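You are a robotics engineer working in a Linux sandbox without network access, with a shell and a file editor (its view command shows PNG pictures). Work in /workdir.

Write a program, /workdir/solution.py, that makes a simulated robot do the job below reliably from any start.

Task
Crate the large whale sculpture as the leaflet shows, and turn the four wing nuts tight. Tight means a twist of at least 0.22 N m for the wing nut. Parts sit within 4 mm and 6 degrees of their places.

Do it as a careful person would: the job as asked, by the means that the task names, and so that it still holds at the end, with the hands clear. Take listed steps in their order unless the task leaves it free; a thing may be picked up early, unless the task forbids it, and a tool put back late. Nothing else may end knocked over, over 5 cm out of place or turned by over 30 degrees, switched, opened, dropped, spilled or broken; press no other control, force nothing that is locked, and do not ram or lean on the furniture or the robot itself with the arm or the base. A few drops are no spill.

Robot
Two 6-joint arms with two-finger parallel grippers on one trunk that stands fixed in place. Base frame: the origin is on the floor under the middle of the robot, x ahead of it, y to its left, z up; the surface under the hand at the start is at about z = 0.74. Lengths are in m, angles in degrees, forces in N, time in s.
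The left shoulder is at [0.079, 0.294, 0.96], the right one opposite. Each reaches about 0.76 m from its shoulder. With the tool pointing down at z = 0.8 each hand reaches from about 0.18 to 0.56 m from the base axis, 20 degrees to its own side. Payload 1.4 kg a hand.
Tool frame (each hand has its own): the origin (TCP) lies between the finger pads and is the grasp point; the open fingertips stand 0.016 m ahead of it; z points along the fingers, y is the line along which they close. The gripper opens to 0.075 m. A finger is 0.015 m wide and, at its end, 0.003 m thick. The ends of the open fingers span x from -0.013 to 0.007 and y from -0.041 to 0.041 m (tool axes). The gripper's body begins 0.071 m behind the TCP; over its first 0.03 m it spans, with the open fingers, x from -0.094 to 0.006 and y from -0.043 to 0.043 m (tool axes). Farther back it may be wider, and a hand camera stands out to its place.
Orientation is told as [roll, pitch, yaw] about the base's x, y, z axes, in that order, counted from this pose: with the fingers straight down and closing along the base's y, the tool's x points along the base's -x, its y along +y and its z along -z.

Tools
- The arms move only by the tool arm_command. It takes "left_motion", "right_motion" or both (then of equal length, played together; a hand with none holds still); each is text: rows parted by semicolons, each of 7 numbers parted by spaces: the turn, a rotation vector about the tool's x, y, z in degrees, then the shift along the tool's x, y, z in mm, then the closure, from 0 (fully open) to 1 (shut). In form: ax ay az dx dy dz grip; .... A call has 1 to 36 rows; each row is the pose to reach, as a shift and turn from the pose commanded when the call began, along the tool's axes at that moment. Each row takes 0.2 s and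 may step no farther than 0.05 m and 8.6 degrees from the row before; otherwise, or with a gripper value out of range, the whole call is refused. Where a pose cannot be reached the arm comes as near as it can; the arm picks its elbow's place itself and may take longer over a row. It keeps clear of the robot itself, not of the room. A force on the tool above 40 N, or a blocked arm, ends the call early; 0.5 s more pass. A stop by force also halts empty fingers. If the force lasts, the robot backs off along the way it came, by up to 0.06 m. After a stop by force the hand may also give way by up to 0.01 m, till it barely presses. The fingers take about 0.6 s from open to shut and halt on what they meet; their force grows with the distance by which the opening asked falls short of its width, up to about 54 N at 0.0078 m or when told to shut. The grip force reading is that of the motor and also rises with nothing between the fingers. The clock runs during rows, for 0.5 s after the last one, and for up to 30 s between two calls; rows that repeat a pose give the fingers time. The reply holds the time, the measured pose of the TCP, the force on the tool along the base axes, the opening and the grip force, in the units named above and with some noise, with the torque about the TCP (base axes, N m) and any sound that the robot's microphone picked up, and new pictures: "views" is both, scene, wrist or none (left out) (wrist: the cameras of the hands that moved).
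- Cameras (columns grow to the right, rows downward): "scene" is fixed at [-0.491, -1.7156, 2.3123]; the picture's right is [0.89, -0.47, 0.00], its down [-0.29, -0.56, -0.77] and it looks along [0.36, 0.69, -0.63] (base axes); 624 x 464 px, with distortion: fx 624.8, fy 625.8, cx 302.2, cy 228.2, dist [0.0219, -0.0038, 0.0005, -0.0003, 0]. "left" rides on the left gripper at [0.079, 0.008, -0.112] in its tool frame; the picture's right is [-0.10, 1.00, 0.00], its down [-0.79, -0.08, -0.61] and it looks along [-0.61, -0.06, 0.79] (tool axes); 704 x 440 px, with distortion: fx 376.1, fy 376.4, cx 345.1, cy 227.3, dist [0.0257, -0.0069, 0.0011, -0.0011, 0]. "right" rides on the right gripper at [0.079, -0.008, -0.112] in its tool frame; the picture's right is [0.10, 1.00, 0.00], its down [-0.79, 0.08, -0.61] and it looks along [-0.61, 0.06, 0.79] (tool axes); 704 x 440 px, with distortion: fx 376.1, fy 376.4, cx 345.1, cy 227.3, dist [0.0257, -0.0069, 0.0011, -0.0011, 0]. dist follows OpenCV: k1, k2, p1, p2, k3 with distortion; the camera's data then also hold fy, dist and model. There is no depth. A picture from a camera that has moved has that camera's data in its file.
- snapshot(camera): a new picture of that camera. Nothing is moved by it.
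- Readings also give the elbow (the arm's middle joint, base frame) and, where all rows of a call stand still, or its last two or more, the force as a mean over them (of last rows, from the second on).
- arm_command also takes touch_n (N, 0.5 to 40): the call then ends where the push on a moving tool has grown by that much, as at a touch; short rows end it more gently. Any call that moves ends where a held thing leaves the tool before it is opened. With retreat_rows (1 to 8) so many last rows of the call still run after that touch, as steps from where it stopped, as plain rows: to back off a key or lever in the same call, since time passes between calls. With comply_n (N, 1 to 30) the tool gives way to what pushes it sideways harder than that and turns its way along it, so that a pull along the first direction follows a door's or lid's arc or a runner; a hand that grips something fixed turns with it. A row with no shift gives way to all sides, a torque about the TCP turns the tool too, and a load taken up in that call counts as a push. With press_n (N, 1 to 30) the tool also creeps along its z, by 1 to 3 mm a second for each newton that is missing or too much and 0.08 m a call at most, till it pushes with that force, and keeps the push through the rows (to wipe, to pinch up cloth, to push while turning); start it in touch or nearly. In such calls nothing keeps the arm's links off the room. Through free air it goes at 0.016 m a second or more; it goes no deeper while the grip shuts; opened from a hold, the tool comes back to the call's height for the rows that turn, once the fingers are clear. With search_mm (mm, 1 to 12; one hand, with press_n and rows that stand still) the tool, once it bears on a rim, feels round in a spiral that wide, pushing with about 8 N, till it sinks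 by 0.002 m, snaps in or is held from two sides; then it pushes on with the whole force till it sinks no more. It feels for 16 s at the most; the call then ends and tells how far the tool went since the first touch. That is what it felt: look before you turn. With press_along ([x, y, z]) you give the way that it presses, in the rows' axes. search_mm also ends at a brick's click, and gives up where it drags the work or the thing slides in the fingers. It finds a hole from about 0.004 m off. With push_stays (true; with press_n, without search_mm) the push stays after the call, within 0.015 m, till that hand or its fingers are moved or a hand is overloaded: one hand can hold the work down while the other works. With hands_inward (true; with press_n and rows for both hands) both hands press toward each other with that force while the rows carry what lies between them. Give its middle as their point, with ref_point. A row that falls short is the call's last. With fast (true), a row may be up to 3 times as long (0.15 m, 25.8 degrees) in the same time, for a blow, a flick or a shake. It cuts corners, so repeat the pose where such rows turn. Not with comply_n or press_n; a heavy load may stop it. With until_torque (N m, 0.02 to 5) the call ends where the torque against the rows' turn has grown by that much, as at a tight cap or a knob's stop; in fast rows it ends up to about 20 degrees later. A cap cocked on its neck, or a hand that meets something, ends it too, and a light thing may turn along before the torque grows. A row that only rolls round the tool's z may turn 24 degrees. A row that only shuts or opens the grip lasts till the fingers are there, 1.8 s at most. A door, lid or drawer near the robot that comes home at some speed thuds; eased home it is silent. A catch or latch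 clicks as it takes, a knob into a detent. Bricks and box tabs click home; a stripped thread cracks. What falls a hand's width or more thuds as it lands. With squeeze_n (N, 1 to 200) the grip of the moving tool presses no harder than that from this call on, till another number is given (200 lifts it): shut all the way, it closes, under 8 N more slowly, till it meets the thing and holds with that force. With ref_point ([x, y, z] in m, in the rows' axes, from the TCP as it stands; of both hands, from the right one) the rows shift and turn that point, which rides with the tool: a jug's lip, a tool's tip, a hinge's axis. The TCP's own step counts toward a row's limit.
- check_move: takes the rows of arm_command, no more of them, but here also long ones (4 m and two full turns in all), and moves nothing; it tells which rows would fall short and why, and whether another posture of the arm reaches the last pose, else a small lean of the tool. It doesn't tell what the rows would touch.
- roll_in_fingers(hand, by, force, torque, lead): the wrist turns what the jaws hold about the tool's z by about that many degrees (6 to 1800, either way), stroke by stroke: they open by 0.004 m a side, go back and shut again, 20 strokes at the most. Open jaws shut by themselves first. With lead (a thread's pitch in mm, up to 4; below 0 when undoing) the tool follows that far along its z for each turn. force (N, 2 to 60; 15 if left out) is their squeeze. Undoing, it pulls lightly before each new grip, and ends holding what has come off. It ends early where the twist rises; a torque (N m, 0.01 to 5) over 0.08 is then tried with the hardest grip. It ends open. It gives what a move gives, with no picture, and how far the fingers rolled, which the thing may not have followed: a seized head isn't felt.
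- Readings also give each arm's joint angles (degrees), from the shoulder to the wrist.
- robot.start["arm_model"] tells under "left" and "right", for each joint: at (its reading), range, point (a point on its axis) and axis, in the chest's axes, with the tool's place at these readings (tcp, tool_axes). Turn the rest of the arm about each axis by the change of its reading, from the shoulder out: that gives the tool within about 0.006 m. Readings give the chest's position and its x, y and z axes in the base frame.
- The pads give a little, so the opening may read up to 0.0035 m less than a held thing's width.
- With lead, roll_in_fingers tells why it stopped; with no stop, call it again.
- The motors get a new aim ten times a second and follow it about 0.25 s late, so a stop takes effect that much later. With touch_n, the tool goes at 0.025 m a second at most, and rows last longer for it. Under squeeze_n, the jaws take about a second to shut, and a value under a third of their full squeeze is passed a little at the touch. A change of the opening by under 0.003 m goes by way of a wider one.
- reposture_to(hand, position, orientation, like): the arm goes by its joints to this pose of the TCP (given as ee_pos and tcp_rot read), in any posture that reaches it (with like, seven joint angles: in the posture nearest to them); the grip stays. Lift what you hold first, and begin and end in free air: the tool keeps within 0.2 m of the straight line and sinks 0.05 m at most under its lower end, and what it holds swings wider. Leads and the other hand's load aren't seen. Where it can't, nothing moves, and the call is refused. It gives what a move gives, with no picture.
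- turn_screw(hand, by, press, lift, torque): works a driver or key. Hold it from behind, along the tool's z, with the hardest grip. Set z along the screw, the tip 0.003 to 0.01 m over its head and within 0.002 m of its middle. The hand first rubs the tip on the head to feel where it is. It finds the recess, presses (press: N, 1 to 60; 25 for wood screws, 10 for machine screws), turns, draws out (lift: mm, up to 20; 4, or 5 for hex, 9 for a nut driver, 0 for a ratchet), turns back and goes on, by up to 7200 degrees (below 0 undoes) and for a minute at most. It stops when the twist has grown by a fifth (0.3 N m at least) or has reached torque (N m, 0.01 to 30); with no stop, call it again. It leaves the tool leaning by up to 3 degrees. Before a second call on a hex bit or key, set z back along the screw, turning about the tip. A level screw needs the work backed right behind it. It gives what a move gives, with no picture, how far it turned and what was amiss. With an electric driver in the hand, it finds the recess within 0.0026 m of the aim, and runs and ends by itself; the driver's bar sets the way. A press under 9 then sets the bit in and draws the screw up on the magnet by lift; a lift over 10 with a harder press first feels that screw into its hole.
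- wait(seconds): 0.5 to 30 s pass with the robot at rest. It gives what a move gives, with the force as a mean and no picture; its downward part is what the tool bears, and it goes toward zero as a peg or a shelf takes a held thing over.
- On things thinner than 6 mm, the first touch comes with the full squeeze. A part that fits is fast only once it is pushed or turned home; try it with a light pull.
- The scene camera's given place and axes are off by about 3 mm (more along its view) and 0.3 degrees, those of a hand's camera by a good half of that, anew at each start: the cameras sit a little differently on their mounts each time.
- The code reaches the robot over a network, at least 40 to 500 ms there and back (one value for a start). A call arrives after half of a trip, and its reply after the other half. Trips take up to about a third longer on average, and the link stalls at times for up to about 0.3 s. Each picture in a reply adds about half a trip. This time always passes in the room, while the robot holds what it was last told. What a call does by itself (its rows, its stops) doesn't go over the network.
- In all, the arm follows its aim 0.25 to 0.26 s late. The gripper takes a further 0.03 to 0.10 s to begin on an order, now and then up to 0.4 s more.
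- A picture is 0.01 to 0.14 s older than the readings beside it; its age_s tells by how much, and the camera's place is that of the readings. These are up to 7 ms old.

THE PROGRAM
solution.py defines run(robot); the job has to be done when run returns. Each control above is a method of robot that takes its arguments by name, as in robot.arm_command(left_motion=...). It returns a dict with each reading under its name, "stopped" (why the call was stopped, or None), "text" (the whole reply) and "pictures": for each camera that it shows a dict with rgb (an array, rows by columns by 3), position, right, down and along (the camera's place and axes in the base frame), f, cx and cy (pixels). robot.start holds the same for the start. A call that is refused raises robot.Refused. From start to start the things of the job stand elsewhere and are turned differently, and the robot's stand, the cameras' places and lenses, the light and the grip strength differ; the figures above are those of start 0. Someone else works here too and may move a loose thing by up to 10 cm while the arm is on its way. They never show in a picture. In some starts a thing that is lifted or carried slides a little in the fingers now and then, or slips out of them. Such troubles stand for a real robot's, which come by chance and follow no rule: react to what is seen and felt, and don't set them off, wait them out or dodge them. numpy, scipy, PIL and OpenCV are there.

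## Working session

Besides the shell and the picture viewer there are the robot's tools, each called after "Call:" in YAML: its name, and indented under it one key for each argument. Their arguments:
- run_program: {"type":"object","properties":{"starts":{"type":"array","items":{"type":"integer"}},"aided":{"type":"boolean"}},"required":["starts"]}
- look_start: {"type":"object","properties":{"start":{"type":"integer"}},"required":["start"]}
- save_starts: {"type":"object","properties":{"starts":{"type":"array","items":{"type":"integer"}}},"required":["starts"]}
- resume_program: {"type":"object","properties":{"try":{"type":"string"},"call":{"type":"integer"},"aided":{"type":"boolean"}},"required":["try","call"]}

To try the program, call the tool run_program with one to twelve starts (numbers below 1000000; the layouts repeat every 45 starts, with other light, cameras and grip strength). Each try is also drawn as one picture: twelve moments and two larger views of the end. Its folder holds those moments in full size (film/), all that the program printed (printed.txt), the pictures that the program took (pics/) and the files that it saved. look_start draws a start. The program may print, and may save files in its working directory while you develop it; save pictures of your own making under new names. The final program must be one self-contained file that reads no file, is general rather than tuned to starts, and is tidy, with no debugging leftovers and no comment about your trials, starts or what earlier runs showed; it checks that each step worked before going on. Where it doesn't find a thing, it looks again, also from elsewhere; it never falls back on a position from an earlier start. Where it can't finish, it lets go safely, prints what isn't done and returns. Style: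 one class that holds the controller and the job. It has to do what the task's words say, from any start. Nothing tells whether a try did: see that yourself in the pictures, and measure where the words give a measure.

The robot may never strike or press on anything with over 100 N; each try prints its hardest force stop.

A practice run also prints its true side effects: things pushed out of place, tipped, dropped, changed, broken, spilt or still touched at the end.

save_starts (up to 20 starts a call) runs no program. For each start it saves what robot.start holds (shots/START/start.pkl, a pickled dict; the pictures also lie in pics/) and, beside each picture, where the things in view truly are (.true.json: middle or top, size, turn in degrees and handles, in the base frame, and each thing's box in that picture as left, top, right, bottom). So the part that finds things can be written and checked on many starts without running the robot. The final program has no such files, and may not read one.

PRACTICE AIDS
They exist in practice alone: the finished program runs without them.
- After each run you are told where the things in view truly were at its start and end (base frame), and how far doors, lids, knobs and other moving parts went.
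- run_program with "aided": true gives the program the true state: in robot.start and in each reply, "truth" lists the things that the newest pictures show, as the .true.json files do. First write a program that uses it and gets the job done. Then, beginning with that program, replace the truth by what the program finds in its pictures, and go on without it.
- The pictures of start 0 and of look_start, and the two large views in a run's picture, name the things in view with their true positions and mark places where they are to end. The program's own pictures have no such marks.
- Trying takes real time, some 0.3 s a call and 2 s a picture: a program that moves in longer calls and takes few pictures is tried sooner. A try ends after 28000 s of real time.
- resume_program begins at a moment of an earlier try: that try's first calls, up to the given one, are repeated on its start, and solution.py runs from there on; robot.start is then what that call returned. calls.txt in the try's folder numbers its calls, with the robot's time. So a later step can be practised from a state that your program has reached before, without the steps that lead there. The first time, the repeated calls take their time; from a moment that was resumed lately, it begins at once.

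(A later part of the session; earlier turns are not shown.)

```bash
cd /workdir && cat src/j_nuts.py && cat tw.sh && wc -l src/*.py
```

```text
    # ------------------------------------------------------------ the wing nuts

    def start_thread(self, arm, seat, way):
        """Gives the held nut a first turn on its rod, as far as the hand can go, and lets it go."""
        nut, poses = arm.held, seat.T @ about(2, np.arange(0, 91, 6) * -DEG) @ way
        postures = self.readings_for(arm, self.tool_for(arm, poses) @ pose(np.outer((0, -STANDOFF), EZ))[:, None])
        usable = np.isfinite(strain(postures).sum(0)) & (self.clearance(arm, postures[0], nut.width + PLAY, self.obstacles()) > 1.5 * MM)
        count = max(np.cumprod(usable).sum(), 1)
        self.bear_down(arm, poses[np.r_[:count, count - 1]], np.r_[np.full(count, 3.0), 0])
        self.let_go(arm)
        self.reset(nut, poses[count - 1], spread(0.5, 5))
        nut.seat, seat.thing = seat, nut

    def plan_stroke(self, nut):
        """The arm that can turn the nut farthest in one grip, and its tool's poses over the nut's foot, clockwise."""
        yaws, best = about(2, np.arange(240, -241, -5) * DEG), (-np.inf, None, None)
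        for arm in self.arms:
            for tilt in range(-10, 61, 5):
                R = tool_turn(0, tilt)
                lowest = apply(pose(R=R), np.array([(6.5, 0, 16), (-5, 0, 16)]) * MM)[:, 2].min()
                tools = yaws @ pose(-(R @ (-1.5, 0, 10)) * (MM, MM, 0) + EZ * (3 * MM - lowest), R)
                postures = np.array([self.readings_for(arm, shifted(tools, (*nut.seat.T[:2, 3], z * MM))) for z in NUT_TRAVEL])
                costs = strain(postures, 3).max(0)
                usable = np.isfinite(costs)
                if usable.any():
                    usable[usable] = self.clearance(arm, postures[1, usable], AROUND_NUT, self.obstacles(nut), beside=PARKED) > 2 * MM
                for first in np.flatnonzero(usable):
                    last = first + np.cumprod(usable[first:first + 34]).sum()
                    worth = 5 * (last - first) - 0.1 * abs(tilt) - 8 * costs[first:last].max()
                    best = max(best, (worth, arm, tools[first:last]), key=lambda option: option[0])
        if best[1] is None or len(best[2]) < 12:
            raise RuntimeError("no hand can turn one of the nuts")
        return best[1:]

    def see_nut(self, arm, nut):
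        """Finds the turn and the height of a nut on its rod; tells whether it is there."""
        view = self.look(arm, nut)
        view.T = self.tool(arm) @ arm.mount
        heights = np.arange(NUT_TRAVEL[1] - 1, NUT_TRAVEL[0] + 3)
        tries = np.array([flat(*nut.seat.T[:2, 3] / MM, z, yaw) for z in heights for yaw in range(0, 180, 5)])
        scores = self.support([view], nut.part.shape, tries, 2)
        self.reset(nut, tries[scores.argmax()], spread(np.array([0.4, 0.4, 1.5]), np.array([1.0, 1.0, 6])))
        return self.track(view, nut).found

    def twist(self, arm, nut):
        """The torque with which the hand turns the nut clockwise, as the motors tell it."""
        return arm.torque[2] + np.cross(self.tool(arm)[:3, 3] - nut.seat.T[:3, 3], arm.force)[2]

    def screw_down(self, seat):
        """Turns a nut down its rod, stroke by stroke, and tight."""
        nut = seat.thing
        arm, tools = self.plan_stroke(nut)
        height, idle, missed = float(np.clip(nut.T[2, 3] / MM, *NUT_TRAVEL[::-1])), [0.06], 0

        def stroke():
            return shifted(tools, (*seat.T[:2, 3], height * MM))

        self.make_room(arm, self.readings_for(arm, stroke()))
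        nears = self.readings_for(arm, stroke() @ pose(EZ * -STANDOFF))
        start = (strain(nears, -30) + np.linspace(0, 1, len(nears))).argmin()
        self.travel(arm, nears[start], AROUND_NUT)
        self.see_nut(arm, nut)
        self.slide(arm, stroke()[start], 10 * MM)
        try:
            for count in range(650 // len(tools) + 4):
                self.turn_back(arm, stroke())
                if count % 4 == 3 or missed:
                    if self.see_nut(arm, nut):
                        height = max((height + nut.T[2, 3] / MM) / 2, NUT_TRAVEL[1])
                    elif missed > 1:
                        break
                seat.done = self.wind(arm, nut, stroke(), height - NUT_TRAVEL[1], idle)
                if seat.done:
                    break
                missed = missed + 1 if arm.width < 8 * MM else 0
                height = max(height - PITCH * len(tools) * 5 / 360, NUT_TRAVEL[1])
        finally:
            self.set_opening(arm, AROUND_NUT)
            self.back_off(arm)
        seen = self.see_nut(arm, nut)
        self.note(arm, "tight", nut.T[None, :3, 3])
        if not seen and not seat.done:
            seat.thing, nut.seat, nut.lost = None, None, True
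            raise RuntimeError("a nut has come off its rod")
        seat.done = seat.done and not (seen and nut.T[2, 3] > (NUT_TRAVEL[1] + 2.5) * MM)
        if not seat.done:
            raise RuntimeError("a nut is not yet down and tight")

    def turn_back(self, arm, tools):
        """Opens the fingers round a nut and takes the hand back to the first of these tool poses."""
        for _ in range(3):
            back = self.readings_for(arm, tools[np.r_[self.place_in(arm, tools):0:-4, 0]])
            if not self.drive(arm, back, 1 - AROUND_NUT / OPEN, wait=True, fast=True):
                return
        raise RuntimeError("the hand was stopped beside a nut")

    def place_in(self, arm, tools):
        """The index of the pose in tools that is turned most like the arm's tool."""
        return int(norm(offset(self.tool(arm), tools)[:, 3:]).argmin())

    def wind(self, arm, nut, tools, left, idle):
        """Grips the nut and turns it through these tool poses, in shorter steps when few millimetres of thread are left and
        when it grows stiff. idle collects the twists of free running. Tells whether the nut has come tight."""
        postures, place = self.readings_for(arm, tools), 0
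        self.set_opening(arm, 0.0)
        for _ in range(len(tools) + 5):
            running = max(np.median(idle), 0.05)
            extra = self.twist(arm, nut) - running
            self.note(arm, "twist %.1f %d %.2f" % (left, place, extra), offset(tools[place], self.tool(arm)).reshape(2, 3) * [[1], [MM / DEG]])
            if extra > TIGHT:
                self.call("wait", seconds=0.5)
                if self.twist(arm, nut) - running > TIGHT - 0.05:
                    return arm.width > 8 * MM
            elif extra < 0.12 and place:
                idle.append(extra + running)
            if place == len(tools) - 1:
                break
            last = min(place + (1 if extra > 0.12 else 7 if left < 0.9 else 11 if left < 2 else len(tools)), len(tools) - 1)
            rows = postures[np.r_[place + 3:last:3, last, last]]
            guard = dict(until_torque=0.5) if len(rows) > 5 else {}
            push = np.outer(np.r_[np.full(len(rows) - 1, 2.0 * (left > 3.3)), 0], np.r_[-EZ, 0, 0, 0])
            stopped = self.drive(arm, rows, push=push, fast=len(rows) > 2, **guard)
            place = self.place_in(arm, tools) if stopped else last
        return False
#!/bin/bash
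grep -v "  track\|settle\|search" runs/$1/trace.txt | sed -n '/MOVE nut/,$p' | awk '{ if ($3=="twist") { if ($5==0) printf "\n   %s left %s:", $1,$4; printf " %s", $6; t=1 } else { if (t) printf "\n"; t=0; print substr($0,1,150) } }'
    20 src/a_head.py
   104 src/b_geom.py
   153 src/c_shape.py
   240 src/d_parts.py
   173 src/e_view.py
   173 src/f_arm.py
   807 src/g_job.py
   311 src/h_plan.py
   482 src/i_carry.py
   125 src/j_nuts.py
   131 src/k_run.py
  2719 total
```

```bash
cd /workdir && ./tw.sh 043_start172 | tail -70 | cut -c1-220
```

```text
   [1139 left 0.0: -0.27 0.17 0.22 0.24 0.30 0.34 0.43 0.45
   [1151 left 0.0: -0.04 0.20 0.30 0.24 0.28 0.34 0.44
[1162 2060] tight [ 63.1 118.2 100.7] F [ 1. -1. -0.] w 52.1
[1162 2060] TROUBLE RuntimeError('a nut is not yet down and tight') advance
[1162 2060] STROKE left (63.1 118.2 100.7|0.5 0.6 161.1) 150 tilt 45

   [1167 left 0.0: -0.28 0.13 0.22 0.27 0.26 0.31 0.39 0.42
   [1178 left 0.0: -0.14 0.16 0.24 0.29 0.21 0.34 0.40 0.40
   [1189 left 0.0: -0.29 0.14 0.22 0.19 0.28 0.31 0.36 0.43
   [1200 left 0.0: -0.14 0.28 0.22 0.21 0.29 0.32 0.40 0.47
   [1211 left 0.0: -0.10 0.13 0.22 0.18 0.32 0.36 0.48
   [1221 left 0.0: -0.11 0.14 0.21 0.25 0.32 0.33 0.39 0.42
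   [1232 left 0.0: -0.30 0.13 0.18 0.23 0.30 0.32 0.47
   [1242 left 0.0: -0.20 0.17 0.14 0.22 0.28 0.30 0.39 0.42
   [1253 left 0.0: -0.30 0.15 0.19 0.23 0.27 0.34 0.37 0.43
   [1264 left 0.0: -0.51 0.18 0.24 0.27 0.29 0.34 0.43 0.49
   [1276 left 0.0: -0.46 0.14 0.23 0.21 0.26 0.33 0.39 0.44
   [1287 left 0.0: -0.28 0.12 0.47
   [1293 left 0.0: -0.35 0.12 0.41 0.40 0.45
   [1302 left 0.0: -0.30 -0.46 0.22 0.38 0.44
[1309 2244] TROUBLE ValueError('wall limit') send
[1309 2244] Traceback (most recent call last):
  File "solution.py", line 2536, in screw_down
    seat.done = self.wind(arm, nut, stroke(), height - NUT_TRAVEL[1], idle)
                ~~~~~~~~~^^^^^^^^^^^^^^^^^^^^^^^^^^^^^^^^^^^^^^^^^^^^^^^^^^
  File "solution.py", line 2569, in wind
    self.set_opening(arm, 0.0)
    ~~~~~~~~~~~~~~~~^^^^^^^^^^
  File "solution.py", line 1395, in set_opening
    return self.send(arm, [self.aim_of(arm)], float(np.clip(1 - width / OPEN, 0, 1)), **options)
           ~~~~~~~~~^^^^^^^^^^^^^^^^^^^^^^^^^^^^^^^^^^^^^^^^^^^^^^^^^^^^^^^^^^^^^^^^^^^^^^^^^^^^
  File "solution.py", line 1305, in send
    reply = self.call("arm_command", **{arm.name + "_motion": text}, **options)
  File "solution.py", line 2765, in call
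    if time.time()-self.t0>WALL: raise ValueError('wall limit')
                                 ^^^^^^^^^^^^^^^^^^^^^^^^^^^^^^
ValueError: wall limit

During handling of the above exception, another exception occurred:

Traceback (most recent call last):
  File "solution.py", line 2807, in guarded
    try: f()
         ~^^
  File "solution.py", line 2702, in do_job
    self.do_step(name)
    ~~~~~~~~~~~~^^^^^^
  File "solution.py", line 2690, in do_step
    self.advance(left)
    ~~~~~~~~~~~~^^^^^^
  File "solution.py", line 2789, in advance
    try: Crater.advance(self,seats)
         ~~~~~~~~~~~~~~^^^^^^^^^^^^
  File "solution.py", line 2670, in advance
    return self.screw_down(loose_nuts[0])
           ~~~~~~~~~~~~~~~^^^^^^^^^^^^^^^
  File "solution.py", line 2542, in screw_down
    self.set_opening(arm, AROUND_NUT)
    ~~~~~~~~~~~~~~~~^^^^^^^^^^^^^^^^^
  File "solution.py", line 1395, in set_opening
    return self.send(arm, [self.aim_of(arm)], float(np.clip(1 - width / OPEN, 0, 1)), **options)
           ~~~~~~~~~^^^^^^^^^^^^^^^^^^^^^^^^^^^^^^^^^^^^^^^^^^^^^^^^^^^^^^^^^^^^^^^^^^^^^^^^^^^^
  File "solution.py", line 1305, in send
    reply = self.call("arm_command", **{arm.name + "_motion": text}, **options)
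  File "solution.py", line 2765, in call
    if time.time()-self.t0>WALL: raise ValueError('wall limit')
                                 ^^^^^^^^^^^^^^^^^^^^^^^^^^^^^^
ValueError: wall limit

[1309 2244] end cpu 265 wall 5101
```

```bash
cd /workdir && ./tw.sh 043_start172 | cut -c1-200 | grep -n "" | sed -n '1,200p' | awk 'length>3' | head -190
```

```text
1:[502 1162] MOVE nut (-128.3 0.7 -26.0|-0.1 0.0 14.9) l48/48:4.3 pinch [ 0.  0. 13.] to (63.0 118.0 106.9|0.0 0.0 0.0)
2:[510 1181] grip w 35.2
3:[514 1189] peck [-0.2  4.8  8.7] [-0.2  4.9  8.7] F [-3.  1. -0.] w 35.2
4:[517 1194] peck [ 0.4  1.2 -1.1] [ 0.4  1.3 -1.1] F [0. 2. 5.] w 35.2
5:[519 1198] peck [ 0.6 -1.  -5.1] [ 0.6 -1.  -5.1] F [-2.  0.  3.] w 35.2
6:[520 1200] swing [ 0.9  0.3 -0. ] F [-2. -3.  1.] w 35.2
7:[521 1202] bottom [ 0.3 -1.1 -0.1] [-0.8  0.1 -0.5] F [-3.  1. -1.] w 35.2
8:[524 1206] STROKE left (63.0 118.0 106.9|0.0 0.0 -18.1) 150 tilt 45
10:   [530 left 6.2: -0.11 -0.15
11:   [534 left 5.6: -0.14 0.00
12:   [537 left 5.1: -0.13 -0.07
13:   [541 left 4.6: -0.03 -0.02
14:   [544 left 4.1: -0.11 -0.01
15:   [547 left 3.7: -0.13 -0.07
16:   [551 left 3.1: -0.08 0.00
17:   [555 left 2.6: -0.04 -0.04
18:   [558 left 2.2: -0.11 0.04
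19:   [562 left 1.7: -0.13 0.02 0.03 -0.07
20:   [567 left 1.2: -0.07 -0.02 0.03 -0.12
21:   [573 left 0.7: -0.08 0.03 0.07 0.00 0.01 0.04
22:   [580 left 0.3: -0.15 0.19 0.17 0.23 0.31 0.32 0.42
23:   [590 left 0.0: -0.24 0.19 0.17 0.20 0.26 0.32 0.43
24:   [600 left 0.1: -0.17 0.22 0.29 0.25 0.28 0.33 0.47
25:   [610 left 0.1: -0.12 0.13 0.19 0.23 0.29 0.36 0.43 0.41
26:   [622 left 0.1: -0.24 0.15 0.26 0.25 0.30 0.31 0.38 0.51
27:   [633 left 0.1: -0.32 0.17 0.19 0.22 0.29 0.33 0.36 0.46
28:   [644 left 0.1: -0.10 0.12 0.49
29:   [650 left 0.0: -0.41 -0.37 0.42
30:   [656 left 0.0: -0.34 0.18 0.21 0.23 0.27 0.33 0.53
31:   [666 left 0.0: -0.19 0.16 0.17 0.20 0.35 0.31 0.37 0.44
32:   [677 left 0.1: -0.35 0.17 0.18 0.25 0.30 0.30 0.43
33:   [687 left 0.1: -0.04 0.19 0.14 0.26 0.32 0.38 0.39 0.46
34:[698 1467] tight [ 63.3 118.7 100.9] F [ 2. -1. -1.] w 52.2
35:[698 1467] TROUBLE RuntimeError('a nut is not yet down and tight') advance
36:[698 1467] STROKE left (63.3 118.7 100.9|0.3 0.2 160.7) 150 tilt 45
38:   [703 left 0.2: -0.17 0.11 0.48
39:   [709 left 0.0: -0.39 -0.29 0.51
40:   [715 left 0.0: -0.23 -0.25 0.33 0.33 0.38 0.39 0.37 0.32 0.31 0.32 0.27 -0.01
41:[727 1508] STOPPED arm_command stopped in row 1 (left hand): the held thing left the tool; the commanded pose is now the measured one
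42: -0.11 -0.09
43:   [731 left 0.0: -0.28 0.20 0.27 0.27 0.28 0.32 0.42
44:   [741 left 0.0: -0.13 0.15 0.21 0.28 0.30 0.38 0.39 0.47
45:   [752 left 0.0: -0.29 0.13 0.25 0.22 0.30 0.35 0.38 0.45
46:   [763 left 0.0: -0.33 0.15 0.25 0.25 0.29 0.32 0.46
47:   [773 left 0.0: -0.08 0.17 0.20 0.22 0.33 0.32 0.35 0.40 0.48
48:   [785 left 0.0: -0.23 0.21 0.19 0.28 0.28 0.29 0.42
49:   [795 left 0.0: -0.01 0.17 0.20 0.25 0.28 0.29 0.40 0.45
50:   [807 left 0.0: -0.37 -0.38 0.43
51:   [813 left 0.0: -0.37 -0.34 0.47
52:   [819 left 0.0: -0.32 -0.32 0.41
53:   [825 left 0.0: -0.34 -0.38 0.45
54:   [831 left 0.0: -0.26 0.15 0.21 0.26 0.30 0.36 0.35 0.44
55:   [842 left 0.0: -0.27 0.18 0.20 0.28 0.28 0.34 0.42 0.48
56:   [854 left 0.0: -0.27 -0.13 0.46
57:   [860 left 0.0: -0.28 0.14 0.22 0.18 0.31 0.34 0.41 0.47
58:   [873 left 0.0: -0.31 0.16 0.18 0.25 0.29 0.33 0.44 0.44
59:   [885 left 0.0: -0.28 0.18 0.19 0.26 0.26 0.35 0.35 0.40
60:   [896 left 0.0: -0.36 0.18 0.20 0.27 0.40 0.35 0.39 0.44
61:   [907 left 0.0: -0.26 -0.35 0.44
62:   [913 left 0.0: -0.31 0.21 0.22 0.31 0.29 0.33 0.35 0.40
63:   [924 left 0.0: -0.00 0.15 0.19 0.17 0.25 0.35 0.39 0.49
64:[935 1770] tight [ 63.3 118.5 100.6] F [ 2. -1. -0.] w 51.8
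65:[935 1770] TROUBLE RuntimeError('a nut is not yet down and tight') advance
66:[935 1770] STROKE left (63.3 118.5 100.6|-0.3 0.2 161.6) 150 tilt 45
68:   [940 left 0.0: -0.35 0.08 0.43
69:   [946 left 0.0: -0.28 -0.33 0.52
70:   [953 left 0.0: -0.38 -0.34 0.42
71:   [959 left 0.0: -0.30 0.26 0.24 0.29 0.31 0.31 0.41 0.43
72:   [971 left 0.0: -0.29 0.12 0.33 0.25 0.30 0.36 0.41
73:   [981 left 0.0: -0.30 0.19 0.25 0.23 0.29 0.36 0.40 0.47
74:   [993 left 0.0: -0.20 -0.31 0.41
75:   [999 left 0.0: -0.56 0.18 0.17 0.29 0.31 0.30 0.42
76:   [1009 left 0.0: -0.09 0.15 0.23 0.24 0.26 0.36 0.41
77:   [1019 left 0.0: -0.05 0.19 0.25 0.23 0.28 0.31 0.39 0.38 0.49
78:   [1031 left 0.0: -0.21 0.18 0.23 0.25 0.30 0.36 0.40 0.47
79:   [1042 left 0.0: -0.47 -0.39 0.51
80:   [1048 left 0.0: -0.26 0.20 0.19 0.25 0.29 0.37 0.37 0.45
81:   [1059 left 0.0: -0.28 0.16 0.25 0.20 0.33 0.35 0.42
82:   [1069 left 0.0: -0.03 0.18 0.24 0.26 0.33 0.31 0.41
83:   [1079 left 0.0: -0.15 0.17 0.18 0.25 0.27 0.38 0.48
84:   [1089 left 0.0: -0.06 0.15 0.24 0.23 0.27 0.32 0.40
85:   [1099 left 0.0: -0.12 0.18 0.27 0.25 0.29 0.32 0.39 0.44
86:   [1110 left 0.0: -0.44 -0.37 0.44
87:   [1116 left 0.0: -0.30 -0.37 0.47
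88:   [1122 left 0.0: -0.32 -0.27 0.50
89:   [1128 left 0.0: -0.09 0.17 0.27 0.28 0.38 0.36 0.39 0.44
90:   [1139 left 0.0: -0.27 0.17 0.22 0.24 0.30 0.34 0.43 0.45
91:   [1151 left 0.0: -0.04 0.20 0.30 0.24 0.28 0.34 0.44
92:[1162 2060] tight [ 63.1 118.2 100.7] F [ 1. -1. -0.] w 52.1
93:[1162 2060] TROUBLE RuntimeError('a nut is not yet down and tight') advance
94:[1162 2060] STROKE left (63.1 118.2 100.7|0.5 0.6 161.1) 150 tilt 45
96:   [1167 left 0.0: -0.28 0.13 0.22 0.27 0.26 0.31 0.39 0.42
97:   [1178 left 0.0: -0.14 0.16 0.24 0.29 0.21 0.34 0.40 0.40
98:   [1189 left 0.0: -0.29 0.14 0.22 0.19 0.28 0.31 0.36 0.43
99:   [1200 left 0.0: -0.14 0.28 0.22 0.21 0.29 0.32 0.40 0.47
100:   [1211 left 0.0: -0.10 0.13 0.22 0.18 0.32 0.36 0.48
101:   [1221 left 0.0: -0.11 0.14 0.21 0.25 0.32 0.33 0.39 0.42
102:   [1232 left 0.0: -0.30 0.13 0.18 0.23 0.30 0.32 0.47
103:   [1242 left 0.0: -0.20 0.17 0.14 0.22 0.28 0.30 0.39 0.42
104:   [1253 left 0.0: -0.30 0.15 0.19 0.23 0.27 0.34 0.37 0.43
105:   [1264 left 0.0: -0.51 0.18 0.24 0.27 0.29 0.34 0.43 0.49
106:   [1276 left 0.0: -0.46 0.14 0.23 0.21 0.26 0.33 0.39 0.44
107:   [1287 left 0.0: -0.28 0.12 0.47
108:   [1293 left 0.0: -0.35 0.12 0.41 0.40 0.45
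109:   [1302 left 0.0: -0.30 -0.46 0.22 0.38 0.44
110:[1309 2244] TROUBLE ValueError('wall limit') send
111:[1309 2244] Traceback (most recent call last):
112:  File "solution.py", line 2536, in screw_down
113:    seat.done = self.wind(arm, nut, stroke(), height - NUT_TRAVEL[1], idle)
114:                ~~~~~~~~~^^^^^^^^^^^^^^^^^^^^^^^^^^^^^^^^^^^^^^^^^^^^^^^^^^
115:  File "solution.py", line 2569, in wind
116:    self.set_opening(arm, 0.0)
117:    ~~~~~~~~~~~~~~~~^^^^^^^^^^
118:  File "solution.py", line 1395, in set_opening
119:    return self.send(arm, [self.aim_of(arm)], float(np.clip(1 - width / OPEN, 0, 1)), **options)
120:           ~~~~~~~~~^^^^^^^^^^^^^^^^^^^^^^^^^^^^^^^^^^^^^^^^^^^^^^^^^^^^^^^^^^^^^^^^^^^^^^^^^^^^
121:  File "solution.py", line 1305, in send
122:    reply = self.call("arm_command", **{arm.name + "_motion": text}, **options)
123:  File "solution.py", line 2765, in call
124:    if time.time()-self.t0>WALL: raise ValueError('wall limit')
125:                                 ^^^^^^^^^^^^^^^^^^^^^^^^^^^^^^
126:ValueError: wall limit
127:
128:During handling of the above exception, another exception occurred:
129:
130:Traceback (most recent call last):
131:  File "solution.py", line 2807, in guarded
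132:    try: f()
133:         ~^^
134:  File "solution.py", line 2702, in do_job
135:    self.do_step(name)
136:    ~~~~~~~~~~~~^^^^^^
137:  File "solution.py", line 2690, in do_step
138:    self.advance(left)
139:    ~~~~~~~~~~~~^^^^^^
140:  File "solution.py", line 2789, in advance
141:    try: Crater.advance(self,seats)
142:         ~~~~~~~~~~~~~~^^^^^^^^^^^^
143:  File "solution.py", line 2670, in advance
144:    return self.screw_down(loose_nuts[0])
145:           ~~~~~~~~~~~~~~~^^^^^^^^^^^^^^^
146:  File "solution.py", line 2542, in screw_down
147:    self.set_opening(arm, AROUND_NUT)
148:    ~~~~~~~~~~~~~~~~^^^^^^^^^^^^^^^^^
149:  File "solution.py", line 1395, in set_opening
150:    return self.send(arm, [self.aim_of(arm)], float(np.clip(1 - width / OPEN, 0, 1)), **options)
151:           ~~~~~~~~~^^^^^^^^^^^^^^^^^^^^^^^^^^^^^^^^^^^^^^^^^^^^^^^^^^^^^^^^^^^^^^^^^^^^^^^^^^^^
152:  File "solution.py", line 1305, in send
153:    reply = self.call("arm_command", **{arm.name + "_motion": text}, **options)
154:  File "solution.py", line 2765, in call
155:    if time.time()-self.t0>WALL: raise ValueError('wall limit')
156:                                 ^^^^^^^^^^^^^^^^^^^^^^^^^^^^^^
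157:ValueError: wall limit
158:
159:[1309 2244] end cpu 265 wall 5101
```

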